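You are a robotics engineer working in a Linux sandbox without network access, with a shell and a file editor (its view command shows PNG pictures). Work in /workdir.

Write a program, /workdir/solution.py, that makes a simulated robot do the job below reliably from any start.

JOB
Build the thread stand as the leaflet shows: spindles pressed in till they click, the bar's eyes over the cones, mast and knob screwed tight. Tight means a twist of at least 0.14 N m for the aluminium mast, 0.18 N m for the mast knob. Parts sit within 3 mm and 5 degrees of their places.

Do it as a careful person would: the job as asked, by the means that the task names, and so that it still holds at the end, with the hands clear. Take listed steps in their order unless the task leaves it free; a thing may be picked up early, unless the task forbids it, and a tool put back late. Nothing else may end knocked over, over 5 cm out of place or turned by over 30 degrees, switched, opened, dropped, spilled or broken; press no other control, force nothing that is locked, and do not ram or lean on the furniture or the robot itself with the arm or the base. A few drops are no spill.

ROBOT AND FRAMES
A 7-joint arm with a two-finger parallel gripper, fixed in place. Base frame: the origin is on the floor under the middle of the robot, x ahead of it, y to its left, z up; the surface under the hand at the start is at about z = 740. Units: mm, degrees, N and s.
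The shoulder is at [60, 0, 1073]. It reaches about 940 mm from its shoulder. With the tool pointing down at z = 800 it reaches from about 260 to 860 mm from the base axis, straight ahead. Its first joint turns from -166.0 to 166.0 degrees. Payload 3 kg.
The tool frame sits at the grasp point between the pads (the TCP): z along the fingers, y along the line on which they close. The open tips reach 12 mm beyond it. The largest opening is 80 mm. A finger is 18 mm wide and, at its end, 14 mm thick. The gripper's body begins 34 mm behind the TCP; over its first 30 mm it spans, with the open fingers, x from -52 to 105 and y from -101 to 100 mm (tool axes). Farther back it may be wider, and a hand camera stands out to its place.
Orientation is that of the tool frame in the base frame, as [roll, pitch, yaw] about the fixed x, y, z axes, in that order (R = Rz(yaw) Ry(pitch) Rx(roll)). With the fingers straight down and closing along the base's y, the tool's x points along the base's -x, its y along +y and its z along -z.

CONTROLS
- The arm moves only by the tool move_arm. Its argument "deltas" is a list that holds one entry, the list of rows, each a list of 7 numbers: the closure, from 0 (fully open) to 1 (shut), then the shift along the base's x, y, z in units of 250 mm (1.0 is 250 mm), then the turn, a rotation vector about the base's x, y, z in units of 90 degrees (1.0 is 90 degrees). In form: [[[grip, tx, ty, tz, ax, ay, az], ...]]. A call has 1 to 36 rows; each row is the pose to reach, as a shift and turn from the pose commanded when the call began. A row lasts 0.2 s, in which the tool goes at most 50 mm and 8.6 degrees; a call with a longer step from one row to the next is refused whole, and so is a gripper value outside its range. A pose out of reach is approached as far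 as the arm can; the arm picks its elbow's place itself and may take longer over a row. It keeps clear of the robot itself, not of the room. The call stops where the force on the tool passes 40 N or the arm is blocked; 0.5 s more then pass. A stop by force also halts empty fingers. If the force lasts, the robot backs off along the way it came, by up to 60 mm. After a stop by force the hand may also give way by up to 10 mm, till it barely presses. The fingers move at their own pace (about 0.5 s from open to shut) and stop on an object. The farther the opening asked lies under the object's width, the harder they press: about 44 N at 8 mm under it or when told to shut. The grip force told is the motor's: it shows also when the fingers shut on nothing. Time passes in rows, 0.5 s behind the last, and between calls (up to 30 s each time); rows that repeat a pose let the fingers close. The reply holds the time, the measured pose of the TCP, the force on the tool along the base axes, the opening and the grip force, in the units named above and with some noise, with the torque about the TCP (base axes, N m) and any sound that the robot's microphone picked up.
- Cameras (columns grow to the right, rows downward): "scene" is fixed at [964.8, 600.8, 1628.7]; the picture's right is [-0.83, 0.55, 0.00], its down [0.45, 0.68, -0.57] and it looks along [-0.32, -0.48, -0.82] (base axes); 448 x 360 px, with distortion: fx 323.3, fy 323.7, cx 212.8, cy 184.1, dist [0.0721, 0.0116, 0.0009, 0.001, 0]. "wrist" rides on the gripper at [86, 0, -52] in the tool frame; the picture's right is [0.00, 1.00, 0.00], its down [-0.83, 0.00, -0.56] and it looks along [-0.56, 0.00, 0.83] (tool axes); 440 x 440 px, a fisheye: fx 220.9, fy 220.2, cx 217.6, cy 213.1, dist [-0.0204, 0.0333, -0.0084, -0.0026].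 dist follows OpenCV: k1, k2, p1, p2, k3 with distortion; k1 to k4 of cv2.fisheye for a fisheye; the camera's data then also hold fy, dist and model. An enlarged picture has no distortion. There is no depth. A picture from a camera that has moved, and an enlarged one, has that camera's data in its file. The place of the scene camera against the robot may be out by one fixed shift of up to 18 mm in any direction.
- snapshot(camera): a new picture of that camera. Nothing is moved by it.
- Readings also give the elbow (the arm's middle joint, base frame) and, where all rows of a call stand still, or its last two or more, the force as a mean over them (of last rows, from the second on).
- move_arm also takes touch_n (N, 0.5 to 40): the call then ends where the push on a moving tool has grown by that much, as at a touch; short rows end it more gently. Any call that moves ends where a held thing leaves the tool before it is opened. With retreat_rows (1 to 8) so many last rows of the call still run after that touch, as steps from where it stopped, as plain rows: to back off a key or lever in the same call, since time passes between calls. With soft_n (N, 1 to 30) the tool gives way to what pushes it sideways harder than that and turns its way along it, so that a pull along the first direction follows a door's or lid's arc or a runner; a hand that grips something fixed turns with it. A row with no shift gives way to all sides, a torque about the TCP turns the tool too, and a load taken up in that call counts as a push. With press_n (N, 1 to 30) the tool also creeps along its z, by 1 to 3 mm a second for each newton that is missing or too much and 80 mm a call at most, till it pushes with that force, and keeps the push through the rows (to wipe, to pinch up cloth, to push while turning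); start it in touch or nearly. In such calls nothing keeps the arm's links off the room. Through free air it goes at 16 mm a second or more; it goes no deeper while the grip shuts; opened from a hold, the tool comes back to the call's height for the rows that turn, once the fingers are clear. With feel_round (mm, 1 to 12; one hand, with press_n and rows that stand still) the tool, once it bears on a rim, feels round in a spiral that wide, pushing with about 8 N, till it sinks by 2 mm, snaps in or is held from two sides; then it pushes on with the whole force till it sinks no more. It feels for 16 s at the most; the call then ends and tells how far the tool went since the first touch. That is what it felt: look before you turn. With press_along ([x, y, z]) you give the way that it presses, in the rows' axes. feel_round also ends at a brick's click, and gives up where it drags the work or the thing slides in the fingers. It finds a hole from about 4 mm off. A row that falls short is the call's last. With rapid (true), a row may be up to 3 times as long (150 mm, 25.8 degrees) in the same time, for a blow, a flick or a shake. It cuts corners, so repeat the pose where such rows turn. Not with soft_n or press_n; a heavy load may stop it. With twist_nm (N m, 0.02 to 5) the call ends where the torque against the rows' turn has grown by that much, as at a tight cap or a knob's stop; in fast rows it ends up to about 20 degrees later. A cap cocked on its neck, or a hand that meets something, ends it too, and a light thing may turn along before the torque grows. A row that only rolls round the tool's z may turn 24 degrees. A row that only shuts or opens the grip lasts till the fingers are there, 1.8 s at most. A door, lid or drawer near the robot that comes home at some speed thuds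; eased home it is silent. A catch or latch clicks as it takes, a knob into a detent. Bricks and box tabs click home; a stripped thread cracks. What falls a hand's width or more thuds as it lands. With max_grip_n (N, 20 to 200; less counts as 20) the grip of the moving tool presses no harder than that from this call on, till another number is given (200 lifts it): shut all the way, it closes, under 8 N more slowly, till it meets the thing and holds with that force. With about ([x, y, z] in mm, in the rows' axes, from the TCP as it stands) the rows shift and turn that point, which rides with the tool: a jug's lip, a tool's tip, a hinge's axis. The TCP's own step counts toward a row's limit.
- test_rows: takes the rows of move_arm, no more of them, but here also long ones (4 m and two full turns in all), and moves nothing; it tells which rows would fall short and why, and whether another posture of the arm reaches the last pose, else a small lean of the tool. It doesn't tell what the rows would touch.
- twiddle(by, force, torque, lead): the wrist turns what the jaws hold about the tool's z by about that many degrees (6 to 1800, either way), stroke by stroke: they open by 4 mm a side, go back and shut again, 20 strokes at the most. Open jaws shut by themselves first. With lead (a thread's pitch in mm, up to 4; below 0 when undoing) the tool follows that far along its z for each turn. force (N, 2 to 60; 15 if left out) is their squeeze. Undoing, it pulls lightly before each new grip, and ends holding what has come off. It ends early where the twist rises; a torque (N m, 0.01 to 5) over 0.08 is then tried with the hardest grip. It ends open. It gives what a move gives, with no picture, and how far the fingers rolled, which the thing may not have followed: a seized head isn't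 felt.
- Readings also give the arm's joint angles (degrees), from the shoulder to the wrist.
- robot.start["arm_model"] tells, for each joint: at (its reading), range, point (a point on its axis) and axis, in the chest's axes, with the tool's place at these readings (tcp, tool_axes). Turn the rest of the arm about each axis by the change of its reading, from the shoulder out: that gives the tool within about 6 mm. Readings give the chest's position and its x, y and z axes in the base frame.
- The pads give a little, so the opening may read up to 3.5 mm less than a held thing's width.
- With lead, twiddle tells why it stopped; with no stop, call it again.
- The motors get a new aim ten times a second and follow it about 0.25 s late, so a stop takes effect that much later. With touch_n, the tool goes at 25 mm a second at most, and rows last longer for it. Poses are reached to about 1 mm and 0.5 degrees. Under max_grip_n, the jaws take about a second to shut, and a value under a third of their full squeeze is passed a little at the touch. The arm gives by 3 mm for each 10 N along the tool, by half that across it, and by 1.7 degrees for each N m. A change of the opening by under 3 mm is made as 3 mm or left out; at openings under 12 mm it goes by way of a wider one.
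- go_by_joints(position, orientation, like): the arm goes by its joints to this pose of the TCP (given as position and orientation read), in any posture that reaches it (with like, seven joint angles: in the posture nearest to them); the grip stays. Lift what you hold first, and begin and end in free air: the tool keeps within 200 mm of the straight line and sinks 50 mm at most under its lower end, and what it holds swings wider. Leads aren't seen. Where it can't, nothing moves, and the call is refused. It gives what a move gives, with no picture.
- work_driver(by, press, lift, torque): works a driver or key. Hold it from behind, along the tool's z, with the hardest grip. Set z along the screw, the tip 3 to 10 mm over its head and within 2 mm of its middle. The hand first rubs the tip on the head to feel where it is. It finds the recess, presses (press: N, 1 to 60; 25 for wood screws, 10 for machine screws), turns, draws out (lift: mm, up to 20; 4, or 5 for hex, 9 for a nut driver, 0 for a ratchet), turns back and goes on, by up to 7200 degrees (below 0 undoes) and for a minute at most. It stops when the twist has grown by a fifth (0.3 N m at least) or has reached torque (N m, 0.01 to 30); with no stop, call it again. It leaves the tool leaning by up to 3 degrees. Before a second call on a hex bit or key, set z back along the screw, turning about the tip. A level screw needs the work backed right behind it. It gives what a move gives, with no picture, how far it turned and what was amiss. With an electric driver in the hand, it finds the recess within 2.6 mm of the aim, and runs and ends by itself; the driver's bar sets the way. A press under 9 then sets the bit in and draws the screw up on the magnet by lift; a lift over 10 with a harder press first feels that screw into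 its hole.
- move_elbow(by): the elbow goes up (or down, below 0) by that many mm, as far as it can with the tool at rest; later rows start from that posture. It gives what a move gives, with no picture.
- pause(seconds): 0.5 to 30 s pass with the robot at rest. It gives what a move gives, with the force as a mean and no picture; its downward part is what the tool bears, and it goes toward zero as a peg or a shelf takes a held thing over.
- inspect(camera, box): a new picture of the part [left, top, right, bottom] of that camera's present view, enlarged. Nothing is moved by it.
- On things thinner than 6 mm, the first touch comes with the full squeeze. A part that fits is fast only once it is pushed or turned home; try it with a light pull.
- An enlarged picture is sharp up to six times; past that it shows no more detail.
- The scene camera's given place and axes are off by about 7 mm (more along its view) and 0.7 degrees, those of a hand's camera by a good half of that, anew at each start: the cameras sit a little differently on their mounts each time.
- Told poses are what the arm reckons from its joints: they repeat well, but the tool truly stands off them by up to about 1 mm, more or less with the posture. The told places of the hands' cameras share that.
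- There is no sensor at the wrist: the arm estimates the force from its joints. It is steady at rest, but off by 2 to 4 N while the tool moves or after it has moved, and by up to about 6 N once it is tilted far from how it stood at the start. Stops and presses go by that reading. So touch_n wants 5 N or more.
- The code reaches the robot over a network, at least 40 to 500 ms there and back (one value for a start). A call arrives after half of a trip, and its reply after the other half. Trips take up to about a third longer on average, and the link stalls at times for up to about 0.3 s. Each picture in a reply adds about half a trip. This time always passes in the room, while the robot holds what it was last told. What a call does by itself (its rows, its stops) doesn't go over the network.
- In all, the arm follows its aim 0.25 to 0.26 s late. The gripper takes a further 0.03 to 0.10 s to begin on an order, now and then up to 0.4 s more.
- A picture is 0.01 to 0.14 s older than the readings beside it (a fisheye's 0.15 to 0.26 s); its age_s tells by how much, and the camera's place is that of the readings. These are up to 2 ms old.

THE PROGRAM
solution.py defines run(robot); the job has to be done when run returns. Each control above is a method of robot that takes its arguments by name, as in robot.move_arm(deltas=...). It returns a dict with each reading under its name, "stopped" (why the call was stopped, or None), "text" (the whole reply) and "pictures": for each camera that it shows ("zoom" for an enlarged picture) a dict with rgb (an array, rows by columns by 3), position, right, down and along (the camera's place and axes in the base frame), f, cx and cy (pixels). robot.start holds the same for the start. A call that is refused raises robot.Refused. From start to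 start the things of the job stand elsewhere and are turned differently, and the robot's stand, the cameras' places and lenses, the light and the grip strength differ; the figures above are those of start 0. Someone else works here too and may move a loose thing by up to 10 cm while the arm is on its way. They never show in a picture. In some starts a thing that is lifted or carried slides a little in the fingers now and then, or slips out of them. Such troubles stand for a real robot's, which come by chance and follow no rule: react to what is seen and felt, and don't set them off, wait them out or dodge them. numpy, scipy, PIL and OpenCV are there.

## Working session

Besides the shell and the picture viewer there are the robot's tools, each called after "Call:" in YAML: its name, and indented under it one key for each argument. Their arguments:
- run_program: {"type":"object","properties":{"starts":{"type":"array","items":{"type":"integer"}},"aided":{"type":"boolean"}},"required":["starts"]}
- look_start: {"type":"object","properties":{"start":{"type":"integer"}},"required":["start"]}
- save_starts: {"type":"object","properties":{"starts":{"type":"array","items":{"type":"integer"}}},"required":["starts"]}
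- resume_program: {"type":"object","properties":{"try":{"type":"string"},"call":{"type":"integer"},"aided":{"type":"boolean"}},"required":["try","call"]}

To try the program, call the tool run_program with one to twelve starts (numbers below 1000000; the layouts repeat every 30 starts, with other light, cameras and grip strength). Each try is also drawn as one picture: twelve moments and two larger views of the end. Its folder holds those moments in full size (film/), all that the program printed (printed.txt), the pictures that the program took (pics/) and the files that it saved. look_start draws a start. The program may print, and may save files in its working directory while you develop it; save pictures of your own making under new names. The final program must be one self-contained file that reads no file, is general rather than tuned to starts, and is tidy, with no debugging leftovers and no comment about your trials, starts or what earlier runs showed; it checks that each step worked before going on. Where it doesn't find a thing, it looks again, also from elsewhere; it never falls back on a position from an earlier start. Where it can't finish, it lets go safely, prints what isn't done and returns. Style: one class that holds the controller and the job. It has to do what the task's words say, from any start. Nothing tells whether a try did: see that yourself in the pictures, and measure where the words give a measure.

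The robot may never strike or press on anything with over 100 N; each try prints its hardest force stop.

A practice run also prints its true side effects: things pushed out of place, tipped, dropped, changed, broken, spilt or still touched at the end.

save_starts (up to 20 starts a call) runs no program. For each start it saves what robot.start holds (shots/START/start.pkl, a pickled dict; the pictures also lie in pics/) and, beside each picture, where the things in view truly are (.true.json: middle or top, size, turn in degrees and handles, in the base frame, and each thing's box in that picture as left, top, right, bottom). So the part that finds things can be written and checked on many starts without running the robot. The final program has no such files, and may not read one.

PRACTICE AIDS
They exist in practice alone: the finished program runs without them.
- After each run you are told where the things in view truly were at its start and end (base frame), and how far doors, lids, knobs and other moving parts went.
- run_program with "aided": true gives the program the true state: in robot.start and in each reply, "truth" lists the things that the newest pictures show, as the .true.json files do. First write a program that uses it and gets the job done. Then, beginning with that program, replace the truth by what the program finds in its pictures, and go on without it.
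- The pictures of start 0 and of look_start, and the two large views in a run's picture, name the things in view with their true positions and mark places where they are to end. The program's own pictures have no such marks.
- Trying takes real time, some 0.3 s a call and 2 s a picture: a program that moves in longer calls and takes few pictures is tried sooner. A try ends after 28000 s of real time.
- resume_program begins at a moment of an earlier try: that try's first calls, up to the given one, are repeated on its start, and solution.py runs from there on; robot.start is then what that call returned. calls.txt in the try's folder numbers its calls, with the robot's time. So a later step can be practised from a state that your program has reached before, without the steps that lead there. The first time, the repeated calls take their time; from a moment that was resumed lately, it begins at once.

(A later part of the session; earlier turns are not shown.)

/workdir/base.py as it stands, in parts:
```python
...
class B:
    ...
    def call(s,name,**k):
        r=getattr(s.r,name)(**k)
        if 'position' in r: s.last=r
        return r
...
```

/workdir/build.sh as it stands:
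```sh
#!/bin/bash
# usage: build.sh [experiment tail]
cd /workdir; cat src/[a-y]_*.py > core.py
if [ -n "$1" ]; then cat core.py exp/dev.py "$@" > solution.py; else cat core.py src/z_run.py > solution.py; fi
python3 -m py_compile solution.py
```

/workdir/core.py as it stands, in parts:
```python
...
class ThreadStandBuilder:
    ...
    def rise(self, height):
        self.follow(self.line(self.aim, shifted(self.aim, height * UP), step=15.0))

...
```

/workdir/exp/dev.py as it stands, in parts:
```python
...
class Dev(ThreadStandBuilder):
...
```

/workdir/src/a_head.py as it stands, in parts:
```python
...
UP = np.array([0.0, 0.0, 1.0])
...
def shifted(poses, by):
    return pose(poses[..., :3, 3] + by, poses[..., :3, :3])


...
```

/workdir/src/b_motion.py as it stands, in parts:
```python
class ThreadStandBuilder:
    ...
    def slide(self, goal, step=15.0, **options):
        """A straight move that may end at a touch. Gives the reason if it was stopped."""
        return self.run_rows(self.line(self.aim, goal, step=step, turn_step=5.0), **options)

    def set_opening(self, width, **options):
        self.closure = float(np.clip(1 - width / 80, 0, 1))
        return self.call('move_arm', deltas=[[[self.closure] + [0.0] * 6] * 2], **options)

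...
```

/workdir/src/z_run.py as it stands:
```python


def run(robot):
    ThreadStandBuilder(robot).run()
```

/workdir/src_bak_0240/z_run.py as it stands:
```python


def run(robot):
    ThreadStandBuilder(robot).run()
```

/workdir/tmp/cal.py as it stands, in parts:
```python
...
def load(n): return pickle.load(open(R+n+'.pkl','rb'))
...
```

```bash
cd /workdir && sed -n 85,128p runs/033_start44/full.txt | cut -c1-330; echo; grep -h "heard: snap" runs/03[1-3]_start*/full.txt | grep -v "stopped in row [0-9]*: the force on the tool changed" | cut -c1-300
```

```text
[124s cpu 26] refine foot True [0.69] at [569.22 550.68 757.5 ] tilt 0.0 yaw 168.6 err [-0.78  1.68  0.5 ] true yaw 169.0
  #45 inspect
  #46 inspect
       seen 0.49 1 1 [-0.02 -0.04 -0.38] [-0.06 -0.09  0.  ]
[124s cpu 26] check_hold first spindle shift [0. 0. 0.] turn [0. 0. 0.] score 0.82 at [625.68 539.65 847.42] tilt 0.4 yaw -131.3 err [-0.32  1.65 -0.58] true yaw 119.0
[124s cpu 26] lower first spindle [626.44 539.61 842.58] (array([ 0., -0.,  0.]), np.float64(-131.42690293466399)) foot at [569.22 550.68 757.5 ] tilt 0.0 yaw 168.6 err [-0.78  1.68  0.5 ] true yaw 169.0
  #47 move_arm  p[626.2, 539.1, 861.3] d[-0.2 -0.5  0. ] F[0.0, -0.5, 0.6] T[-0.04, 0.08, 0.03] w11.8 g30.9 q[45 59 -2 58  2 64 -6]
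  #48 move_arm {'touch_n': 10} p[626.8, 539.9, 842.3] d[0.4 0.3 3.7] F[-2.0, -1.6, 8.6] T[-0.21, 0.02, 0.02] w11.8 g31.1 q[45 61 -2 56  2 62 -6]
  #49 move_arm {'touch_n': 29} p[627.9, 541.2, 840.8] d[0. 0. 0.] F[-6.2, -5.7, 5.0] T[0.03, -0.11, -0.11] w11.8 g31.0 q[45 61 -2 58  2 61 -5] heard: snap stopped in row 12: the force on the tool changed by as much as was asked; the commanded pose now lies on the row's line, as far along as the tool got
  #50 move_arm  p[627.2, 540.5, 840.7] d[-0.7 -0.7 -0.1] F[-0.28, -0.41, 0.72] T[-0.15, -0.02, 0.01] w24.8 g0.1 q[45 60 -2 59  2 59 -5]
  #51 move_arm  p[629.1, 542.0, 889.9] d[ 1.2  0.8 -0.9] F[0.6, -1.1, -1.3] T[-0.03, 0.21, -0.12] w24.8 g0.0 q[45 57 -2 57  2 65 -5]
[141s cpu 26] MOUNT second spindle
  #52 move_arm  p[293.7, 573.2, 960.2] d[ 1.5  0.9 -0.7] F[1.2, 0.0, -0.6] T[0.07, 0.17, -0.11] w24.8 g0.0 q[ 59  19   9 110  -4  52  -5]
  #53 inspect
[145s cpu 27] refine second spindle True [0.64] at [307.21 630.63 798.96] tilt 0.0 yaw 137.9 err [-0.79  1.63 -1.04] true yaw 138.0
  #54 move_arm  p[362.9, 614.8, 959.3] d[-1.  -0.6 -0.1] F[-1.2, -0.9, 0.7] T[-0.04, -0.05, 0.13] w24.8 g0.1 q[ 48  32  20  92 -12  58 -94]
  #55 inspect
[150s cpu 27] refine second spindle True [0.63, 0.6] at [306.83 629.32 800.7 ] tilt 0.0 yaw 137.9 err [-1.17  0.32  0.7 ] true yaw 138.0
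[150s cpu 27] take second spindle point [ 0. -0. 85.] tilt 0.0 tool [306.83 629.32 833.2 ] lean (array([ 0., -0.,  0.]), np.float64(-12.113776786288504))
  #56 move_arm  p[362.8, 614.8, 959.3] d[-0.8 -0.5 -0.1] F[-1.2, -0.9, 0.74] T[-0.02, -0.04, 0.12] w24.8 g0.1 q[ 48  32  20  92 -12  58 -94]
  #57 move_arm  p[306.5, 629.3, 883.3] d[-0.3 -0.   0.1] F[0.9, -0.5, 1.0] T[-0.1, 0.12, 0.02] w24.8 g0.1 q[ 51  36  20  97 -15  50 -90]
  #58 go_by_joints {'position': [306.5, 629.3, 883.3], 'orientation': [179.8, 0.2, -12.0], 'like': [68.58411832854732, 34.67813400751808, -4.3192387933502195e-15, 97.32199687842729, 0.05305998007982091, 48.06379708866729, -99.36160097162178]} p[306.5, 629.4, 883.1] d[ 0.   0.1 -0.2] F[0.1, -0.7, -0.6] T[-0.05, -0.17, -0.2] w24.8
  #59 inspect
[157s cpu 28] refine second spindle True [0.62, 0.6, 0.59] at [306.88 629.48 800.82] tilt 0.0 yaw 137.9 err [-1.12  0.48  0.82] true yaw 138.0
  #60 move_arm  p[306.4, 629.4, 873.6] d[-0.5 -0.1  0.3] F[-0.8, -0.2, 0.9] T[-0.22, 0.03, 0.07] w24.8 g0.1 q[ 68  36   1  98   0  47 -99]
  #61 move_arm {'touch_n': 10} p[307.0, 629.3, 832.8] d[ 0.1 -0.2 -0.5] F[0.7, -0.7, 2.5] T[-0.04, 0.07, 0.04] w24.8 g0.1 q[ 68  40   1  97  -1  43 -99]
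  #62 move_arm  p[307.1, 629.3, 833.0] d[ 0.2 -0.1 -0.2] F[0.69, -0.74, 2.5] T[-0.03, 0.07, 0.05] w12.0 g30.8 q[ 68  40   1  97  -1  43 -99]
  #63 move_arm {'touch_n': 12} p[306.8, 629.6, 883.1] d[-0.1  0.2 -0.1] F[-0.2, 0.1, -0.4] T[-0.12, 0.19, -0.08] w12.0 g30.6 q[ 67  35   2  97  -1  48 -99]
  #64 move_arm  p[512.7, 562.4, 879.6] d[ 0.1  0.4 -0.1] F[-2.2, 0.3, 0.0] T[-0.24, -0.08, 0.06] w12.0 g31.4 q[  55   43   -5   83    4   54 -100]
  #65 inspect
[172s cpu 28] refine foot True [0.67] at [569.56 550.99 757.5 ] tilt 0.0 yaw 168.6 err [-0.44  0.99  0.5 ] true yaw 169.0
  #66 inspect
  #67 inspect
       seen 0.50 1 1 [-0.01  0.03  0.11] [-0.1   0.15 -0.  ]
[172s cpu 29] check_hold second spindle shift [0. 0. 0.] turn [0. 0. 0.] score 0.73 at [512.53 562.5  847.42] tilt 0.1 yaw -31.2 err [-0.47  1.5   0.42] true yaw 119.0
[172s cpu 29] lower second spindle [512.91 562.29 841.98] (array([ 0., -0.,  0.]), np.float64(-31.373644732228186)) foot at [569.56 550.99 757.5 ] tilt 0.0 yaw 168.6 err [-0.44  0.99  0.5 ] true yaw 169.0
  #68 move_arm  p[512.7, 562.1, 860.9] d[-0.2 -0.2  0.2] F[-0.2, -0.1, 2.1] T[-0.13, 0.09, 0.0] w12.0 g30.6 q[  55   45   -5   84    4   52 -100]
  #69 move_arm {'touch_n': 10} p[513.1, 562.6, 842.2] d[0.2 0.3 4.2] F[-2.1, -1.4, 10.1] T[-0.2, -0.02, -0.07] w12.0 g31.1 q[ 55  47  -4  83   4  51 -99]
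  #70 move_arm {'touch_n': 29} p[513.3, 562.6, 827.6] d[0. 0. 0.] F[-2.4, -4.4, 3.8] T[-0.04, 0.14, -0.05] w12.0 g30.8 q[ 54  48  -4  83   4  49 -99] heard: snap stops so far: 1, the hardest at 76 N stopped in row 15: the force on the tool passed its limit at 76 N (the readings are from after the stop); the commanded pose is now
  #71 move_arm  p[513.1, 562.4, 827.6] d[-0.2 -0.2  0. ] F[-0.35, -1.53, 1.61] T[-0.1, 0.14, -0.03] w25.0 g0.0 q[ 54  48  -4  83   4  49 -99] stops so far: 1, the hardest at 76 N
  #72 move_arm  p[514.0, 563.2, 876.4] d[ 0.7  0.6 -1.2] F[0.5, 0.5, -1.1] T[-0.12, 0.08, -0.1] w25.0 g0.1 q[ 54  44  -4  83   3  53 -99] stops so far: 1, the hardest at 76 N
[190s cpu 29] MOUNT mast
  #73 move_arm  p[329.9, 657.5, 1032.6] d[ 0.4  0.5 -0.6] F[0.8, -0.7, 0.7] T[-0.03, 0.22, -0.21] w25.0 g0.0 q[ 66  32   2  79  -1  69 -96] stops so far: 1, the hardest at 76 N
  #74 inspect

  #92 move_arm {'touch_n': 29} p[766.0, -0.4, 827.0] d[0. 0. 0.] F[-0.8, 1.2, 2.5] T[-0.03, -0.06, 0.19] w11.6 g26.0 q[   0   45    0   88    0   46 -120] heard: snap stops so far: 1, the hardest at 52 N stopped in row 15: the force on the tool passed its limit at 52 N (the readings are from after t
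  #43 move_arm {'touch_n': 29} p[488.0, 410.8, 826.9] d[0. 0. 0.] F[-1.2, -1.9, 2.7] T[-0.15, -0.06, -0.1] w11.5 g29.9 q[ 45  29  -1 118   2  33 -30] heard: snap stops so far: 1, the hardest at 58 N stopped in row 15: the force on the tool passed its limit at 58 N (the readings are from after the st
  #64 move_arm {'touch_n': 29} p[602.8, 383.2, 827.1] d[0. 0. 0.] F[-0.2, -5.1, 4.1] T[0.07, 0.21, 0.02] w11.5 g30.0 q[ 36  39   0 100   0  41  67] heard: snap stops so far: 2, the hardest at 70 N stopped in row 15: the force on the tool passed its limit at 70 N (the readings are from after the stop
  #76 move_arm {'press_n': 14, 'feel_round': 4, 'press_along': [0, 0, -1]} p[547.3, 543.1, 833.9] d[0. 0. 0.] F[-0.68, -0.34, 6.66] T[0.11, -0.03, 0.19] w11.5 g22.1 q[ 46  49   2  80  -1  52 -24] the tool went since the first touch: [-0.2, 0.3, -12.8] heard: snap stopped in row 4: it sank and bears 
  #98 move_arm {'touch_n': 29} p[655.4, 499.0, 826.2] d[0. 0. 0.] F[-2.5, -0.7, 3.7] T[0.14, -0.05, 0.08] w11.5 g22.8 q[40 61  0 59  0 60 67] heard: snap stops so far: 1, the hardest at 43 N stopped in row 15: the force on the tool passed its limit at 43 N (the readings are from after the stop); the
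  #70 move_arm {'touch_n': 29} p[513.3, 562.6, 827.6] d[0. 0. 0.] F[-2.4, -4.4, 3.8] T[-0.04, 0.14, -0.05] w12.0 g30.8 q[ 54  48  -4  83   4  49 -99] heard: snap stops so far: 1, the hardest at 76 N stopped in row 15: the force on the tool passed its limit at 76 N (the readings are from after the st
```

```bash
cd /workdir && for d in runs/03[1-3]_start* runs/023_start*; do echo $d; grep -B1 "heard: snap" $d/full.txt | grep "#" | sed -E 's/.*(#[0-9]+) move_arm (\{[^}]*\})? ?p\[([^]]*)\].*F\[([^]]*)\].* (w[0-9.]+ g[0-9.]+).*\](.*)/\1 \2 \3 F \4 \5 \6/' | cut -c1-170; done
```

```text
runs/031_start10
#71 {'touch_n': 10} 652.8, -28.2, 841.6 F -0.3, 0.7, 5.2 w11.9 g26.4 
#72 {'touch_n': 29} 652.9, -29.2, 826.8 F -2.9, -2.1, 5.2 w11.6 g26.1  heard: snap stopped in row 15: the force on the tool changed by as much as was asked; the commanded
#91 {'touch_n': 10} 765.4, 1.3, 842.1 F -1.1, 1.1, 6.6 w11.6 g25.5 
#92 {'touch_n': 29} 766.0, -0.4, 827.0 F -0.8, 1.2, 2.5 w11.6 g26.0  heard: snap stops so far: 1, the hardest at 52 N stopped in row 15: the force on the tool passed its 
runs/031_start11
#42 {'touch_n': 10} 552.9, 445.2, 841.5 F -0.3, -0.9, 6.5 w12.1 g30.1 
#43 {'touch_n': 29} 553.0, 446.0, 840.1 F -4.5, -2.6, 3.2 w12.1 g30.4  heard: snap stopped in row 9: the force on the tool changed by as much as was asked; the commanded 
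#63 {'touch_n': 10} 436.2, 446.3, 842.0 F -1.7, -0.6, 7.1 w11.9 g30.0 
#64 {'touch_n': 29} 436.4, 446.1, 840.8 F -0.1, 1.1, 2.3 w11.7 g29.9  heard: snap stopped in row 9: the force on the tool changed by as much as was asked; the commanded p
runs/031_start16
#44 {'touch_n': 10} 499.9, 530.6, 841.7 F -1.7, -1.5, 6.0 w11.5 g31.1 
#45 {'touch_n': 29} 499.7, 530.9, 827.1 F -4.9, -3.8, 4.3 w11.5 g30.3  heard: snap stopped in row 16: the force on the tool changed by as much as was asked; the commanded
#64 {'touch_n': 10} 552.8, 634.4, 842.3 F -0.8, -1.3, 6.1 w11.5 g30.8 
#65 {'touch_n': 29} 554.0, 636.9, 836.9 F -2.6, -3.1, -2.9 w11.5 g31.1  heard: snap stopped in row 12: the force on the tool changed by as much as was asked; the commande
runs/031_start18
#42 {'touch_n': 10} 487.3, 408.2, 841.9 F -0.6, -1.2, 7.3 w11.5 g30.1 
#43 {'touch_n': 29} 488.0, 410.8, 826.9 F -1.2, -1.9, 2.7 w11.5 g29.9  heard: snap stops so far: 1, the hardest at 58 N stopped in row 15: the force on the tool passed it
#63 {'touch_n': 10} 601.5, 383.5, 841.7 F 0.5, -2.5, 7.7 w11.5 g29.7  stops so far: 1, the hardest at 58 N
#64 {'touch_n': 29} 602.8, 383.2, 827.1 F -0.2, -5.1, 4.1 w11.5 g30.0  heard: snap stops so far: 2, the hardest at 70 N stopped in row 15: the force on the tool passed it
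runs/031_start4
#43 {'touch_n': 10} 686.2, 505.0, 841.7 F 0.0, 1.6, 8.0 w12.0 g40.0 
#44 {'touch_n': 29} 687.8, 506.3, 840.9 F -6.5, -2.9, 4.9 w12.0 g40.0  heard: snap stopped in row 12: the force on the tool changed by as much as was asked; the commanded
#64 {'touch_n': 10} 590.0, 570.0, 842.2 F 1.0, 0.1, 8.9 w11.7 g40.2 
#65 {'touch_n': 29} 590.1, 570.5, 840.9 F -0.2, -1.0, 5.4 w11.7 g39.7  heard: snap stopped in row 11: the force on the tool changed by as much as was asked; the commanded
runs/031_start9
#41 {'touch_n': 10} 613.6, 95.4, 842.1 F -0.6, 1.8, 8.9 w11.7 g30.1 
#42 {'touch_n': 29} 615.0, 97.2, 826.9 F -4.4, 1.5, 3.4 w11.7 g30.2  heard: snap stopped in row 16: the force on the tool changed by as much as was asked; the commanded p
#62 {'touch_n': 10} 676.2, -2.2, 842.2 F 0.3, 1.2, 2.8 w11.7 g29.9  stopped in row 13: the force on the tool changed by as much as was asked; the commanded pose now lies 
#63 {'touch_n': 29} 676.7, -1.8, 840.9 F -1.9, 2.6, 4.9 w11.7 g29.7  heard: snap stopped in row 9: the force on the tool changed by as much as was asked; the commanded po
runs/032_start35
#41 {'touch_n': 10} 623.8, 472.0, 842.8 F -0.9, 0.1, 7.4 w11.8 g34.0 
#42 {'touch_n': 29} 625.2, 473.6, 841.4 F -4.0, -2.6, 3.5 w11.8 g33.7  heard: snap stopped in row 11: the force on the tool changed by as much as was asked; the commanded
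#62 {'touch_n': 10} 510.2, 497.0, 842.5 F -1.3, 1.5, 2.0 w11.8 g33.9  stopped in row 13: the force on the tool changed by as much as was asked; the commanded pose now lie
#63 {'touch_n': 29} 511.7, 498.2, 841.1 F -1.0, 2.6, 3.3 w11.8 g34.1  heard: snap stopped in row 11: the force on the tool changed by as much as was asked; the commanded 
runs/032_start40
#44 {'touch_n': 10} 653.4, -28.0, 842.3 F 0.2, -1.6, 1.8 w11.8 g30.6  stopped in row 13: the force on the tool changed by as much as was asked; the commanded pose now lie
#45 {'touch_n': 29} 654.0, -28.0, 841.0 F -1.3, -1.3, 4.0 w11.8 g30.5  heard: snap stopped in row 9: the force on the tool changed by as much as was asked; the commanded 
#64 {'touch_n': 10} 764.9, 2.3, 842.7 F -2.1, 0.2, 6.5 w11.8 g30.5 
#65 {'touch_n': 29} 765.6, 1.1, 827.0 F -0.6, -1.9, -8.5 w11.8 g30.5  heard: snap stopped in row 14: the force on the tool changed by as much as was asked; the commanded 
runs/032_start45
#43 {'press_n': 14, 'feel_round': 4, 'press_along': [0, 0, -1]} 530.8, 490.6, 840.5 F -1.46, 1.58, 6.87 w11.6 g36.2 
#44 {'touch_n': 29} 531.1, 491.8, 839.0 F -1.4, -0.9, 4.0 w11.6 g36.1  heard: snap stopped in row 10: the force on the tool changed by as much as was asked; the commanded
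#64 {'touch_n': 10} 450.3, 575.4, 841.5 F -1.7, -0.3, 5.2 w11.6 g35.3 
#65 {'touch_n': 29} 450.4, 575.5, 840.4 F -0.1, 0.1, 1.3 w11.6 g35.9  heard: snap stopped in row 10: the force on the tool changed by as much as was asked; the commanded 
runs/032_start49
#43 {'touch_n': 10} 577.9, 450.2, 842.3 F -0.3, -2.5, 6.4 w12.0 g37.6 
#44 {'touch_n': 29} 579.8, 451.7, 841.1 F -4.4, -5.2, 3.5 w12.0 g38.0  heard: snap stopped in row 10: the force on the tool changed by as much as was asked; the commanded
#64 {'touch_n': 10} 462.5, 457.8, 842.0 F -0.1, -3.7, 7.7 w11.5 g38.5 
#65 {'touch_n': 29} 462.9, 457.7, 834.9 F -0.8, -1.1, -11.4 w11.5 g38.1  heard: snap stopped in row 9: the force on the tool changed by as much as was asked; the commande
runs/033_start31
#75 {'touch_n': 10} 547.5, 542.5, 846.7 F 0.6, 0.2, -0.7 w11.5 g22.3  stopped in row 11: the force on the tool changed by as much as was asked; the commanded pose now lie
#76 {'press_n': 14, 'feel_round': 4, 'press_along': [0, 0, -1]} 547.3, 543.1, 833.9 F -0.68, -0.34, 6.66 w11.5 g22.1  heard: snap stopped in row 4: it sank and bears agai
#97 {'touch_n': 10} 653.7, 499.7, 841.5 F 0.0, -0.8, 5.0 w11.5 g22.6 
#98 {'touch_n': 29} 655.4, 499.0, 826.2 F -2.5, -0.7, 3.7 w11.5 g22.8  heard: snap stops so far: 1, the hardest at 43 N stopped in row 15: the force on the tool passed it
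runs/033_start37
#41 {'touch_n': 10} 575.3, 474.0, 841.6 F -2.7, -1.6, 6.6 w11.9 g26.2 
#42 {'touch_n': 29} 575.6, 476.5, 826.7 F -6.7, -1.3, 1.9 w11.9 g26.2  heard: snap stopped in row 17: the force on the tool changed by as much as was asked; the commanded
#62 {'touch_n': 10} 508.4, 379.3, 841.8 F -1.3, -0.4, 1.3 w11.8 g25.8  stopped in row 13: the force on the tool changed by as much as was asked; the commanded pose now li
#63 {'touch_n': 29} 509.0, 379.3, 836.4 F -1.9, -0.3, -7.4 w11.8 g26.5  heard: snap stopped in row 10: the force on the tool changed by as much as was asked; the commande
runs/033_start38
#44 {'touch_n': 10} 638.7, -58.5, 842.5 F -0.6, -1.5, 8.5 w12.0 g36.9 
#45 {'touch_n': 29} 639.4, -58.5, 841.0 F -5.9, -0.3, 6.0 w12.0 g37.1  heard: snap stopped in row 9: the force on the tool changed by as much as was asked; the commanded 
#114  754.5, -61.6, 842.7 F 1.83, -1.75, 1.51 w12.0 g37.0 
#115 {'touch_n': 29} 754.8, -61.8, 841.3 F -1.8, -0.8, 2.6 w12.0 g37.6  heard: snap stopped in row 10: the force on the tool changed by as much as was asked; the commande
runs/033_start42
#42 {'touch_n': 10} 449.5, 436.3, 842.1 F -1.7, -2.4, 8.5 w11.7 g35.1 
#43 {'touch_n': 29} 449.7, 436.9, 840.7 F -3.1, -4.3, 3.6 w11.7 g35.3  heard: snap stopped in row 9: the force on the tool changed by as much as was asked; the commanded 
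#63 {'touch_n': 10} 443.0, 551.7, 842.3 F -1.6, -1.5, 5.6 w11.8 g35.3 
#64 {'touch_n': 29} 444.1, 552.9, 838.6 F -4.0, -4.0, -0.2 w11.7 g35.2  heard: snap stopped in row 10: the force on the tool changed by as much as was asked; the commande
runs/033_start44
#48 {'touch_n': 10} 626.8, 539.9, 842.3 F -2.0, -1.6, 8.6 w11.8 g31.1 
#49 {'touch_n': 29} 627.9, 541.2, 840.8 F -6.2, -5.7, 5.0 w11.8 g31.0  heard: snap stopped in row 12: the force on the tool changed by as much as was asked; the commanded
#69 {'touch_n': 10} 513.1, 562.6, 842.2 F -2.1, -1.4, 10.1 w12.0 g31.1 
#70 {'touch_n': 29} 513.3, 562.6, 827.6 F -2.4, -4.4, 3.8 w12.0 g30.8  heard: snap stops so far: 1, the hardest at 76 N stopped in row 15: the force on the tool passed it
runs/033_start46
#59 {'touch_n': 10} 499.7, 530.5, 842.6 F -1.4, -0.2, 0.0 w11.5 g30.9  stopped in row 13: the force on the tool changed by as much as was asked; the commanded pose now li
#60 {'touch_n': 29} 500.7, 531.9, 841.4 F -1.6, -1.2, 0.6 w11.5 g31.5  heard: snap stopped in row 10: the force on the tool changed by as much as was asked; the commanded
#80 {'touch_n': 10} 552.6, 634.0, 842.5 F -0.7, -1.0, 4.7 w12.1 g31.5 
#81 {'touch_n': 29} 553.1, 634.4, 832.6 F -3.1, -4.6, 0.4 w12.1 g30.8  heard: snap stopped in row 15: the force on the tool changed by as much as was asked; the commanded
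runs/023_start13
#43 {'touch_n': 10} 521.8, 414.1, 842.4 F -0.8, -1.4, 10.0 w12.0 g31.2 
#44 {'touch_n': 29} 521.8, 416.5, 827.0 F -2.8, -3.6, 5.4 w12.0 g31.5  heard: snap stopped in row 17: the force on the tool changed by as much as was asked; the commanded
#65 {'touch_n': 10} 617.8, 477.6, 842.0 F 0.8, -0.6, 8.6 w11.7 g31.1 
#66 {'touch_n': 29} 619.6, 477.7, 826.8 F -2.0, -2.3, -3.0 w11.7 g30.5  heard: snap stopped in row 15: the force on the tool changed by as much as was asked; the commande
runs/023_start14
#43 {'touch_n': 10} 625.8, 538.6, 841.3 F -1.2, 1.4, 5.6 w11.8 g26.3 
#44 {'touch_n': 29} 628.1, 541.6, 826.6 F -3.5, -1.0, 3.0 w11.8 g26.3  heard: snap stopped in row 19: the force on the tool changed by as much as was asked; the commanded
#65 {'touch_n': 10} 512.3, 561.4, 841.8 F -2.5, -0.2, 7.0 w11.8 g26.3 
#66 {'touch_n': 29} 513.6, 561.2, 826.8 F -0.3, -0.2, 5.1 w11.8 g26.7  heard: snap stopped in row 17: the force on the tool changed by as much as was asked; the commanded
runs/023_start15
#42 {'touch_n': 10} 530.7, 491.0, 842.0 F -2.3, -0.6, 5.3 w11.9 g27.8 
#43 {'touch_n': 29} 531.9, 489.7, 826.2 F -3.0, 0.1, 4.6 w11.9 g28.0  heard: snap stopped in row 16: the force on the tool changed by as much as was asked; the commanded 
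#64 {'touch_n': 10} 450.7, 574.1, 841.9 F -1.6, -0.1, 8.8 w11.9 g27.9 
#65 {'touch_n': 29} 451.1, 577.0, 826.4 F -0.9, -0.9, 4.3 w11.9 g27.6  heard: snap stops so far: 1, the hardest at 59 N stopped in row 18: the force on the tool passed it
runs/023_start16
#471 {'press_n': 14, 'feel_round': 4, 'press_along': [0, 0, -1]} 501.2, 530.4, 837.2 F -1.52, -1.16, 6.59 w11.5 g30.6 
#472 {'touch_n': 29} 501.1, 530.8, 832.5 F -4.2, -3.7, -2.7 w11.5 g31.4  heard: snap stopped in row 10: the force on the tool changed by as much as was asked; the command
#495 {'touch_n': 10} 553.0, 634.1, 842.5 F -1.3, -1.6, 4.9 w11.5 g30.9 
#496 {'touch_n': 29} 552.3, 636.1, 828.7 F -4.5, -3.2, -4.3 w11.5 g30.7  heard: snap stopped in row 15: the force on the tool changed by as much as was asked; the command
runs/023_start17
#43 {'press_n': 14, 'feel_round': 4, 'press_along': [0, 0, -1]} 641.4, 86.3, 840.6 F -2.05, -0.25, 7.99 w11.5 g33.7 
#44 {'touch_n': 29} 642.8, 86.9, 839.4 F -5.2, -0.4, 4.2 w11.5 g33.7  heard: snap stopped in row 9: the force on the tool changed by as much as was asked; the commanded p
#66 {'press_n': 14, 'feel_round': 4, 'press_along': [0, 0, -1]} 629.3, 201.9, 840.7 F -2.33, -0.87, 8.06 w11.5 g34.2 
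#67 {'touch_n': 29} 630.3, 202.1, 834.4 F -5.7, -2.0, -5.2 w11.5 g34.0  heard: snap stopped in row 10: the force on the tool changed by as much as was asked; the commande
runs/023_start3
#66 {'touch_n': 10} 528.3, 489.3, 842.3 F -3.2, -3.2, 7.5 w11.9 g29.9 
#67 {'touch_n': 29} 528.7, 490.9, 829.0 F -4.7, -3.4, -3.4 w11.9 g30.1  heard: snap stopped in row 14: the force on the tool changed by as much as was asked; the commande
#87 {'touch_n': 10} 631.0, 543.5, 842.8 F -1.9, -0.9, 6.9 w11.9 g30.4 
#88 {'touch_n': 29} 632.1, 543.7, 838.1 F -4.2, -3.8, 0.2 w11.5 g29.6  heard: snap stopped in row 12: the force on the tool changed by as much as was asked; the commanded
```

```bash
cd /workdir && cat exp/dev.py exp/res.py; sed -n 88,120p exp/job.py; cat exp/drop.py; sed -n 66,72p runs/033_start44/calls.txt | cut -c1-200
```

```text
import pickle, time
from PIL import Image
np.set_printoptions(precision=2, suppress=True, linewidth=170)
class Dev(ThreadStandBuilder):
    verbose = True
    n = 0
    def call(self, control, **a):
        r = super().call(control, **a)
        self.n += 1
        if self.verbose and 'position' in r:
            known = ('clock', 'position', 'orientation', 'force', 'wrist_torque', 'gripper_width', 'finger_force', 'joint angles', 'elbow', 'chest', 'mean force', 'joints allow')
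            extra = [l for l in r['text'].splitlines() if not l.startswith(known)]
            print(f"  #{self.n} {control} { {k: v for k, v in a.items() if k != 'deltas'} or ''} p{r['position']} d{np.round(np.array(r['position']) - self.aim[:3, 3] - (250 * np.array(a['deltas'][0][-1][1:4]) if 'deltas' in a and not r['stopped'] and 'press_n' not in a else 0), 1)} F{r.get('mean force', r['force'])} T{r['wrist_torque']} w{r['gripper_width']} g{r['finger_force']} q{np.round(r['joint angles']).astype(int)}", *extra)
        return r
    def truth(self):
        return self.call('snapshot', camera='scene')['truth']
    def shot(self, name, P=None, size=100, camera='wrist'):
        if P is None:
            pic = self.call('snapshot', camera=camera)['pictures'][camera]
        else:
            c = self.robot.start['pictures'][camera]
            if camera == 'wrist':
                l = (np.array(P) - self.tool[:3, 3]) @ self.tool[:3, :3] - CAMERA_AT
                v = np.array([l[1], l @ [-0.8265, 0, -0.5629], l @ CAMERA_ALONG]); r = np.hypot(v[0], v[1]) + 1e-9
                uv = v[:2] / r * np.arctan2(r, v[2])
            else:
                l = np.array(P) - c['position']; v = np.array([l @ c['right'], l @ c['down'], l @ c['along']]); uv = v[:2] / v[2]
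            u = uv * c['f'] + (c['cx'], c['cy']); h = size / 2 / np.linalg.norm(v) * c['f']
            H, W = c['rgb'].shape[:2]
            pic = self.call('inspect', camera=camera, box=[int(max(0, u[0] - h)), int(max(0, u[1] - h)), int(min(W, u[0] + h)), int(min(H, u[1] + h))])['pictures']['zoom']
        d = dict(pic); d['tool'] = self.tool; d['w'] = self.opening
        pickle.dump(d, open(name + '.pkl', 'wb')); Image.fromarray(pic['rgb']).save(name + '.png')
NAMES={'oblong iron foot':'foot','red thread cone':'red cone','blue thread cone':'blue cone','thread guide bar':'bar','aluminium mast':'mast','mast knob':'knob','thread stand leaflet':'leaflet','mast board':'rack','cone board':'tray','wooden spindle':'spindle','cone holder':'holder'}
def truth_poses(tr):
    out={}
    for t in tr:
        n=NAMES.get(t['name'])
        if not n: continue
        R=yawed(float(t['yaw'])); c=np.array(t['centre']); h=t['size'][2]
        if n in('spindle','holder'):
            if any(k.endswith(n) and np.linalg.norm(apply(v,[[0,0,h/2]])[0]-c)<8 for k,v in out.items()): continue
            n=('second ' if 'first '+n in out else 'first ')+n
        out[n]=pose(c-R@[0,96.5 if n=='leaflet' else 0,h/2],R)
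    return out


def resumed(robot, run, n, cls=None):
    """A Job restored from a run's log as it was at its last record before call n."""
    import glob
    D = pickle.load(open(glob.glob(f'/workdir/runs/{run}*/log.pkl')[0], 'rb'))
    now = robot.start
    class Proxy:
        start = D['start']
        def __getattr__(self, k): return getattr(robot, k)
    b = (cls or Job)(Proxy())
    e = [e for e in D['saved'] if e['n'] <= n][-1]
    b.things = dict(e['things']); b.camera_error = e['error'].copy(); b.held = e['held']; b.in_hand = e['in_hand']; b.built = list(e['built'])
    b.picked = e.get('picked') and Pick(*e['picked']); b.misses = e.get('misses', 0)
    b.floor = TABLE; b.calibrated = True; b.n = n
    surveys = [s['views'] for s in D['saved'] if s['what'] == 'survey' and s['n'] <= n]
    b.first_overviews, b.overviews = surveys[0], surveys[-1]
    b.reading = now; b.aim = b.tool
    b.closure = 1.0 if now['finger_force'] > 5 else float(np.clip(1 - now['gripper_width'] / 80, 0, 1))
    return b
def yaws(b):
    return {t['name'].split()[-1]: t['yaw'] for t in b.robot.snapshot(camera='scene')['truth'] if t['name'] in ('aluminium mast', 'mast knob', 'thread guide bar', 'oblong iron foot')}

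def logged(job, *a):
    import contextlib
    with open('full.txt', 'w', buffering=1) as f, contextlib.redirect_stdout(f):
        try:
            job.run(*a)
        except Exception:
            import traceback; traceback.print_exc(file=f)
        finally:
            import resource; job.say('END', resource.getrusage(0).ru_maxrss // 1024, 'MB')
            pickle.dump(dict(saved=job.saved, start={k: v for k, v in job.robot.start.items()}), open('log.pkl', 'wb'))
    lines = [l.strip()[:70] for l in open('full.txt') if l.startswith(('Setback', 'Not done', 'The thread', 'Traceback', 'RESULT')) or 'Error' in l]
    out = []
    for l in lines:
        if 'left the tool' in l or 'stopped on the way: stopped in row' in l: l = 'stop on way' + l[42:]
        if l not in out[-3:] and 'injected' not in l: out.append(l)
    print(' | '.join(out).replace('Setback: ', '')[-900:])


def run(robot):
    logged(Job(robot))


class Dropper(Job):
    """Lets each part fall once on its way to the seat."""
    due = False
    def __init__(self, robot, parts=SEATS):
        super().__init__(robot)
        self.to_drop = set(parts); self.rng = np.random.default_rng()
    def bring(self, name):
        self.due = name in self.to_drop; self.to_drop.discard(name)
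        return super().bring(name)
    def follow(self, rows):
        if not (self.due and self.held and len(rows) > 3):
            return super().follow(rows)
        self.due = False
        k = int(self.rng.integers(1, len(rows) - 1))
        if k > 12: self.run_rows(rows[:k - 10], max_grip_n=200)
        chunk = rows[k - 10 if k > 12 else 0:k + 2]
        cl = np.full(len(chunk), 1.0); cl[-2:] = max(0, 1 - (self.opening + 30) / 80)
        d = np.c_[cl, (chunk - self.aim)[:, :3, 3] / 250, turn_vector(chunk[:, :3, :3] @ self.aim[:3, :3].T) / 90]
        self.call('move_arm', deltas=[d.tolist()]); self.aim = chunk[-1]
        self.set_opening(0); self.call('pause', seconds=3)
        k = kind_of(self.held)
        self.say('DROPPED', self.held, 'from', rows[len(rows) and min(len(rows) - 1, 0) or 0, :3, 3] * 0 + self.tool[:3, 3], [(t['centre'], t['yaw']) for t in self.truth() if kind_of(NAMES.get(t['name'], '?')) == k])
        raise Setback('injected')
    def run(self):
        needs = {'first holder': 'first spindle', 'second holder': 'second spindle', 'red cone': 'first holder', 'blue cone': 'second holder', 'bar': 'mast', 'knob': 'bar'}
        if self.attempt(self.prepare):
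            for name in SEATS:
                self.attempt(self.make_ready, name, tries=2)
            for name in SEATS:
                if name in needs and needs[name] not in self.built: continue
                if self.attempt(self.mount, name):
                    self.built.append(name); self.move_built()
                else:
                    print('RESULT failed', name)
                    if self.held: self.attempt(self.put_aside, tries=1)
            self.attempt(self.finish, tries=2)
        print('RESULT missing', [name for name in SEATS if name not in self.built])


def run(robot):
    logged(Dropper(robot))
66 173.5 s inspect
67 174.2 s inspect
68 177.1 s move_arm
69 180.8 s move_arm
70 184.8 s move_arm
71 186.7 s move_arm
72 189.5 s move_arm
```

```bash
cd /workdir && cat > exp/x.py <<'EOF'

def run(robot):
    import json, os
    q = json.load(open('/workdir/tmp/queue.json')); mode, step = q.pop(0); json.dump(q, open('/workdir/tmp/queue.json', 'w'))
    print('MODE', mode, step)
    start = pickle.load(open('/workdir/shots/14/start.pkl', 'rb'))
    now = robot.start
    class Proxy:
        def __getattr__(self, k): return getattr(robot, k)
    p = Proxy(); p.start = start
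    b = Dev(p); b.reading = now; b.closure = 1.0
    b.aim = shifted(b.tool, -4.2 * UP)
    if mode == 'palm':
        b.slide(shifted(b.aim, -36 * UP), step=step, touch_n=29)
    elif mode == 'tips':
        here = b.tool
        b.slide(here, step=2.0)
        b.set_opening(25); b.rise(45); b.set_opening(0)
        b.slide(shifted(here, 34 * UP), step=5.0)
        b.slide(shifted(b.aim, -20 * UP), step=step, touch_n=29)
    elif mode == 'press':
        b.slide(shifted(b.aim, -36 * UP), step=2.0, touch_n=12)
        b.call('move_arm', deltas=[[[b.closure] + [0.0] * 6] * 20], press_n=step, press_along=[0, 0, -1])
EOF
echo '[["palm",2.0],["palm",1.9],["palm",1.0],["palm",0.9],["tips",2.0],["tips",1.0],["tips",1.5],["tips",0.7]]' > tmp/queue.json; ./build.sh exp/x.py
```

```text
(no output)
```

Call:
resume_program:
  try: "033_start44"
  call: 69
  aided: true

```text
start 44: the program ran to its end; ended at 185 s after 1 calls; force stops 0; side effects: cone spindle1 is still touched; picture: runs/034_start44/film.png
truly, at the start (base frame, mm): oblong iron foot middle [570.0, 549.0, 757.0], turned 169.0 degrees; cone holder middle [672.0, 141.0, 756.0], turned -23.0 degrees; red thread cone middle [578.0, 256.0, 792.0], turned -25.0 degrees; cone holder middle [668.0, 395.0, 764.0], turned -104.0 degrees; blue thread cone middle [695.0, 260.0, 800.0], turned 55.0 degrees; thread guide bar middle [379.0, 685.0, 760.0], turned 138.0 degrees; wooden spindle middle [352.0, 588.0, 800.0], turned 138.0 degrees; wooden spindle middle [308.0, 629.0, 800.0], turned 138.0 degrees; aluminium mast middle [254.0, 677.0, 844.0], turned 138.0 degrees; mast knob middle [182.0, 666.0, 748.0], turned -80.0 degrees; thread stand leaflet middle [342.0, 264.0, 873.0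], turned 131.0 degrees
truly, at the end (base frame, mm): oblong iron foot middle [570.0, 550.0, 757.0], turned 168.0 degrees; cone holder middle [672.0, 141.0, 756.0], turned -23.0 degrees; red thread cone middle [578.0, 256.0, 792.0], turned -25.0 degrees; cone holder middle [668.0, 395.0, 764.0], turned -104.0 degrees; blue thread cone middle [695.0, 260.0, 800.0], turned 55.0 degrees; thread guide bar middle [379.0, 685.0, 760.0], turned 138.0 degrees; wooden spindle middle [626.0, 538.0, 809.0], turned 120.0 degrees; wooden spindle middle [513.0, 562.0, 809.0], turned 118.0 degrees; aluminium mast middle [254.0, 677.0, 844.0], turned 138.0 degrees; mast knob middle [182.0, 666.0, 748.0], turned -80.0 degrees; mast board middle [331.0, 669.0, 754.0], turned 138.0 degrees; cone board middle [689.0, 322.0, 744.0], turned 135.0 degrees; thread stand leaflet middle [342.0, 264.0, 873.0], turned 131.0 degrees
MODE palm 2.0
  #1 move_arm {'touch_n': 29} p[513.3, 562.6, 827.7] d[0. 0. 0.] F[-2.3, -2.7, 4.9] T[-0.1, -0.02, -0.02] w12.0 g31.1 q[ 54  48  -4  83   4  49 -99] heard: snap stopped in row 16: the force on the tool changed by as much as was asked; the commanded pose now lies on the row's line, as far along as the tool got
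```

Call:
resume_program:
  try: "033_start44"
  call: 69
  aided: true

```text
start 44: the program ran to its end; ended at 187 s after 2 calls; force stops 1, the hardest at 78 N; side effects: cone spindle1 is still touched; picture: runs/035_start44/film.png
truly, at the start (base frame, mm): oblong iron foot middle [570.0, 549.0, 757.0], turned 169.0 degrees; cone holder middle [672.0, 141.0, 756.0], turned -23.0 degrees; red thread cone middle [578.0, 256.0, 792.0], turned -25.0 degrees; cone holder middle [668.0, 395.0, 764.0], turned -104.0 degrees; blue thread cone middle [695.0, 260.0, 800.0], turned 55.0 degrees; thread guide bar middle [379.0, 685.0, 760.0], turned 138.0 degrees; wooden spindle middle [352.0, 588.0, 800.0], turned 138.0 degrees; wooden spindle middle [308.0, 629.0, 800.0], turned 138.0 degrees; aluminium mast middle [254.0, 677.0, 844.0], turned 138.0 degrees; mast knob middle [182.0, 666.0, 748.0], turned -80.0 degrees; thread stand leaflet middle [342.0, 264.0, 873.0], turned 131.0 degrees
truly, at the end (base frame, mm): oblong iron foot middle [570.0, 550.0, 757.0], turned 168.0 degrees; cone holder middle [672.0, 141.0, 756.0], turned -23.0 degrees; red thread cone middle [578.0, 256.0, 792.0], turned -25.0 degrees; cone holder middle [668.0, 395.0, 764.0], turned -104.0 degrees; blue thread cone middle [695.0, 260.0, 800.0], turned 55.0 degrees; thread guide bar middle [379.0, 685.0, 760.0], turned 138.0 degrees; wooden spindle middle [626.0, 538.0, 809.0], turned 120.0 degrees; wooden spindle middle [513.0, 562.0, 809.0], turned 118.0 degrees; aluminium mast middle [254.0, 677.0, 844.0], turned 138.0 degrees; mast knob middle [182.0, 666.0, 748.0], turned -80.0 degrees; mast board middle [331.0, 669.0, 754.0], turned 138.0 degrees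; cone board middle [689.0, 322.0, 744.0], turned 135.0 degrees; thread stand leaflet middle [342.0, 264.0, 873.0], turned 131.0 degrees
MODE palm 1.9
  #1 move_arm {'touch_n': 29} p[513.6, 562.7, 831.7] d[ 0.4  0.  12.6] F[-5.1, -6.9, 23.6] T[-0.28, 0.1, 0.03] w12.0 g31.1 q[ 54  48  -4  83   4  49 -99] heard: snap
  #2 move_arm {'touch_n': 29} p[513.5, 562.6, 827.7] d[0. 0. 0.] F[-3.0, -4.4, 4.6] T[-0.14, 0.14, -0.1] w12.0 g31.3 q[ 54  48  -4  82   4  50 -99] stops so far: 1, the hardest at 78 N stopped in row 8: the force on the tool passed its limit at 78 N (the readings are from after the stop); the commanded pose is now the measured one
```

Call:
resume_program:
  try: "033_start44"
  call: 69
  aided: true

```text
start 44: the program ran to its end; ended at 189 s after 2 calls; force stops 1, the hardest at 76 N; side effects: cone spindle1 is still touched; picture: runs/036_start44/film.png
truly, at the start (base frame, mm): oblong iron foot middle [570.0, 549.0, 757.0], turned 169.0 degrees; cone holder middle [672.0, 141.0, 756.0], turned -23.0 degrees; red thread cone middle [578.0, 256.0, 792.0], turned -25.0 degrees; cone holder middle [668.0, 395.0, 764.0], turned -104.0 degrees; blue thread cone middle [695.0, 260.0, 800.0], turned 55.0 degrees; thread guide bar middle [379.0, 685.0, 760.0], turned 138.0 degrees; wooden spindle middle [352.0, 588.0, 800.0], turned 138.0 degrees; wooden spindle middle [308.0, 629.0, 800.0], turned 138.0 degrees; aluminium mast middle [254.0, 677.0, 844.0], turned 138.0 degrees; mast knob middle [182.0, 666.0, 748.0], turned -80.0 degrees; thread stand leaflet middle [342.0, 264.0, 873.0], turned 131.0 degrees
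truly, at the end (base frame, mm): oblong iron foot middle [570.0, 550.0, 757.0], turned 169.0 degrees; cone holder middle [672.0, 141.0, 756.0], turned -23.0 degrees; red thread cone middle [578.0, 256.0, 792.0], turned -25.0 degrees; cone holder middle [668.0, 395.0, 764.0], turned -104.0 degrees; blue thread cone middle [695.0, 260.0, 800.0], turned 55.0 degrees; thread guide bar middle [379.0, 685.0, 760.0], turned 138.0 degrees; wooden spindle middle [627.0, 538.0, 809.0], turned 120.0 degrees; wooden spindle middle [513.0, 562.0, 809.0], turned 118.0 degrees; aluminium mast middle [254.0, 677.0, 844.0], turned 138.0 degrees; mast knob middle [182.0, 666.0, 748.0], turned -80.0 degrees; mast board middle [331.0, 669.0, 754.0], turned 138.0 degrees; cone board middle [689.0, 322.0, 744.0], turned 135.0 degrees; thread stand leaflet middle [342.0, 264.0, 873.0], turned 131.0 degrees
MODE palm 1.0
  #1 move_arm {'touch_n': 29} p[513.7, 562.8, 831.9] d[ 0.5  0.1 12.9] F[-4.8, -8.4, 23.5] T[-0.26, 0.07, -0.09] w12.0 g31.1 q[ 54  48  -4  83   4  49 -99] heard: snap
  #2 move_arm {'touch_n': 29} p[513.4, 562.5, 827.6] d[0. 0. 0.] F[-2.2, -3.6, 3.6] T[-0.06, 0.14, 0.11] w12.0 g31.3 q[ 54  48  -4  83   4  49 -99] stops so far: 1, the hardest at 76 N stopped in row 11: the force on the tool passed its limit at 76 N (the readings are from after the stop); the commanded pose is now the measured one
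```

Call:
resume_program:
  try: "033_start44"
  call: 69
  aided: true

```text
start 44: the program ran to its end; ended at 190 s after 3 calls; force stops 1, the hardest at 71 N; side effects: cone spindle1 is still touched; picture: runs/037_start44/film.png
truly, at the start (base frame, mm): oblong iron foot middle [570.0, 549.0, 757.0], turned 169.0 degrees; cone holder middle [672.0, 141.0, 756.0], turned -23.0 degrees; red thread cone middle [578.0, 256.0, 792.0], turned -25.0 degrees; cone holder middle [668.0, 395.0, 764.0], turned -104.0 degrees; blue thread cone middle [695.0, 260.0, 800.0], turned 55.0 degrees; thread guide bar middle [379.0, 685.0, 760.0], turned 138.0 degrees; wooden spindle middle [352.0, 588.0, 800.0], turned 138.0 degrees; wooden spindle middle [308.0, 629.0, 800.0], turned 138.0 degrees; aluminium mast middle [254.0, 677.0, 844.0], turned 138.0 degrees; mast knob middle [182.0, 666.0, 748.0], turned -80.0 degrees; thread stand leaflet middle [342.0, 264.0, 873.0], turned 131.0 degrees
truly, at the end (base frame, mm): oblong iron foot middle [570.0, 550.0, 757.0], turned 169.0 degrees; cone holder middle [672.0, 141.0, 756.0], turned -23.0 degrees; red thread cone middle [578.0, 256.0, 792.0], turned -25.0 degrees; cone holder middle [668.0, 395.0, 764.0], turned -104.0 degrees; blue thread cone middle [695.0, 260.0, 800.0], turned 55.0 degrees; thread guide bar middle [379.0, 685.0, 760.0], turned 138.0 degrees; wooden spindle middle [626.0, 538.0, 809.0], turned 120.0 degrees; wooden spindle middle [513.0, 561.0, 809.0], turned 118.0 degrees; aluminium mast middle [254.0, 677.0, 844.0], turned 138.0 degrees; mast knob middle [182.0, 666.0, 748.0], turned -80.0 degrees; mast board middle [331.0, 669.0, 754.0], turned 138.0 degrees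; cone board middle [689.0, 322.0, 744.0], turned 135.0 degrees; thread stand leaflet middle [342.0, 264.0, 873.0], turned 131.0 degrees
MODE palm 0.9
  #1 move_arm {'touch_n': 29} p[514.0, 563.9, 841.0] d[ 0.8  1.2 15.6] F[-5.2, -7.7, 28.3] T[-0.09, 0.35, -0.02] w12.0 g31.1 q[  54   47   -4   83    4   50 -100] heard: snap
  #2 move_arm {'touch_n': 29} p[514.0, 563.4, 832.7] d[ 0.8  0.7 19.9] F[-6.3, -11.1, 34.8] T[-0.23, 0.26, -0.01] w12.0 g31.3 q[  54   48   -4   83    4   49 -100]
  #3 move_arm {'touch_n': 29} p[513.0, 562.4, 827.6] d[0. 0. 0.] F[-2.2, -3.5, 5.7] T[-0.16, 0.09, -0.11] w12.0 g31.0 q[  54   48   -4   83    4   49 -100] stops so far: 1, the hardest at 71 N stopped in row 3: the force on the tool passed its limit at 71 N (the readings are from after the stop); the commanded pose is now the measured one
```

Call:
resume_program:
  try: "033_start44"
  call: 69
  aided: true

```text
start 44: the program ran to its end; ended at 195 s after 6 calls; force stops 0; side effects: cone spindle1 is still touched; picture: runs/038_start44/film.png
truly, at the start (base frame, mm): oblong iron foot middle [570.0, 549.0, 757.0], turned 169.0 degrees; cone holder middle [672.0, 141.0, 756.0], turned -23.0 degrees; red thread cone middle [578.0, 256.0, 792.0], turned -25.0 degrees; cone holder middle [668.0, 395.0, 764.0], turned -104.0 degrees; blue thread cone middle [695.0, 260.0, 800.0], turned 55.0 degrees; thread guide bar middle [379.0, 685.0, 760.0], turned 138.0 degrees; wooden spindle middle [352.0, 588.0, 800.0], turned 138.0 degrees; wooden spindle middle [308.0, 629.0, 800.0], turned 138.0 degrees; aluminium mast middle [254.0, 677.0, 844.0], turned 138.0 degrees; mast knob middle [182.0, 666.0, 748.0], turned -80.0 degrees; thread stand leaflet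 middle [342.0, 264.0, 873.0], turned 131.0 degrees
truly, at the end (base frame, mm): oblong iron foot middle [570.0, 550.0, 757.0], turned 169.0 degrees; cone holder middle [672.0, 141.0, 756.0], turned -23.0 degrees; red thread cone middle [578.0, 256.0, 792.0], turned -25.0 degrees; cone holder middle [668.0, 395.0, 764.0], turned -104.0 degrees; blue thread cone middle [695.0, 260.0, 800.0], turned 55.0 degrees; thread guide bar middle [379.0, 685.0, 760.0], turned 138.0 degrees; wooden spindle middle [626.0, 538.0, 809.0], turned 120.0 degrees; wooden spindle middle [514.0, 562.0, 809.0], turned 118.0 degrees; aluminium mast middle [254.0, 677.0, 844.0], turned 138.0 degrees; mast knob middle [182.0, 666.0, 748.0], turned -80.0 degrees; mast board middle [331.0, 669.0, 754.0], turned 138.0 degrees; cone board middle [689.0, 322.0, 744.0], turned 135.0 degrees; thread stand leaflet middle [342.0, 264.0, 873.0], turned 131.0 degrees
MODE tips 2.0
  #1 move_arm  p[513.3, 562.8, 842.4] d[0.1 0.1 0.2] F[-0.86, 0.08, 3.25] T[-0.1, -0.11, -0.07] w12.0 g31.0 q[ 55  47  -4  83   4  51 -99]
  #2 move_arm  p[513.2, 562.8, 842.3] d[-0.   0.1  0. ] F[-0.83, 0.12, 2.91] T[-0.08, -0.12, -0.07] w25.0 g0.1 q[ 55  47  -4  83   4  51 -99]
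  #3 move_arm  p[512.9, 562.4, 887.0] d[-0.3 -0.3 -0.2] F[0.6, -0.8, -0.3] T[-0.09, 0.15, -0.17] w25.0 g0.1 q[ 54  42  -4  83   3  55 -99]
  #4 move_arm  p[512.9, 562.4, 886.9] d[-0.2 -0.2 -0.3] F[0.52, -0.75, -0.25] T[-0.09, 0.14, -0.17] w0.0 g24.5 q[ 54  42  -4  83   3  55 -99]
  #5 move_arm  p[512.6, 562.6, 876.5] d[-0.6 -0.1  0.3] F[-0.6, -0.2, 2.2] T[-0.18, -0.04, -0.07] w0.0 g24.0 q[ 54  43  -4  83   3  54 -99]
  #6 move_arm {'touch_n': 29} p[514.5, 564.5, 873.9] d[ 1.4  1.8 17.6] F[-4.1, -3.9, 28.9] T[-0.24, 0.1, 0.07] w0.0 g24.6 q[ 54  44  -4  83   3  53 -99] heard: snap
```

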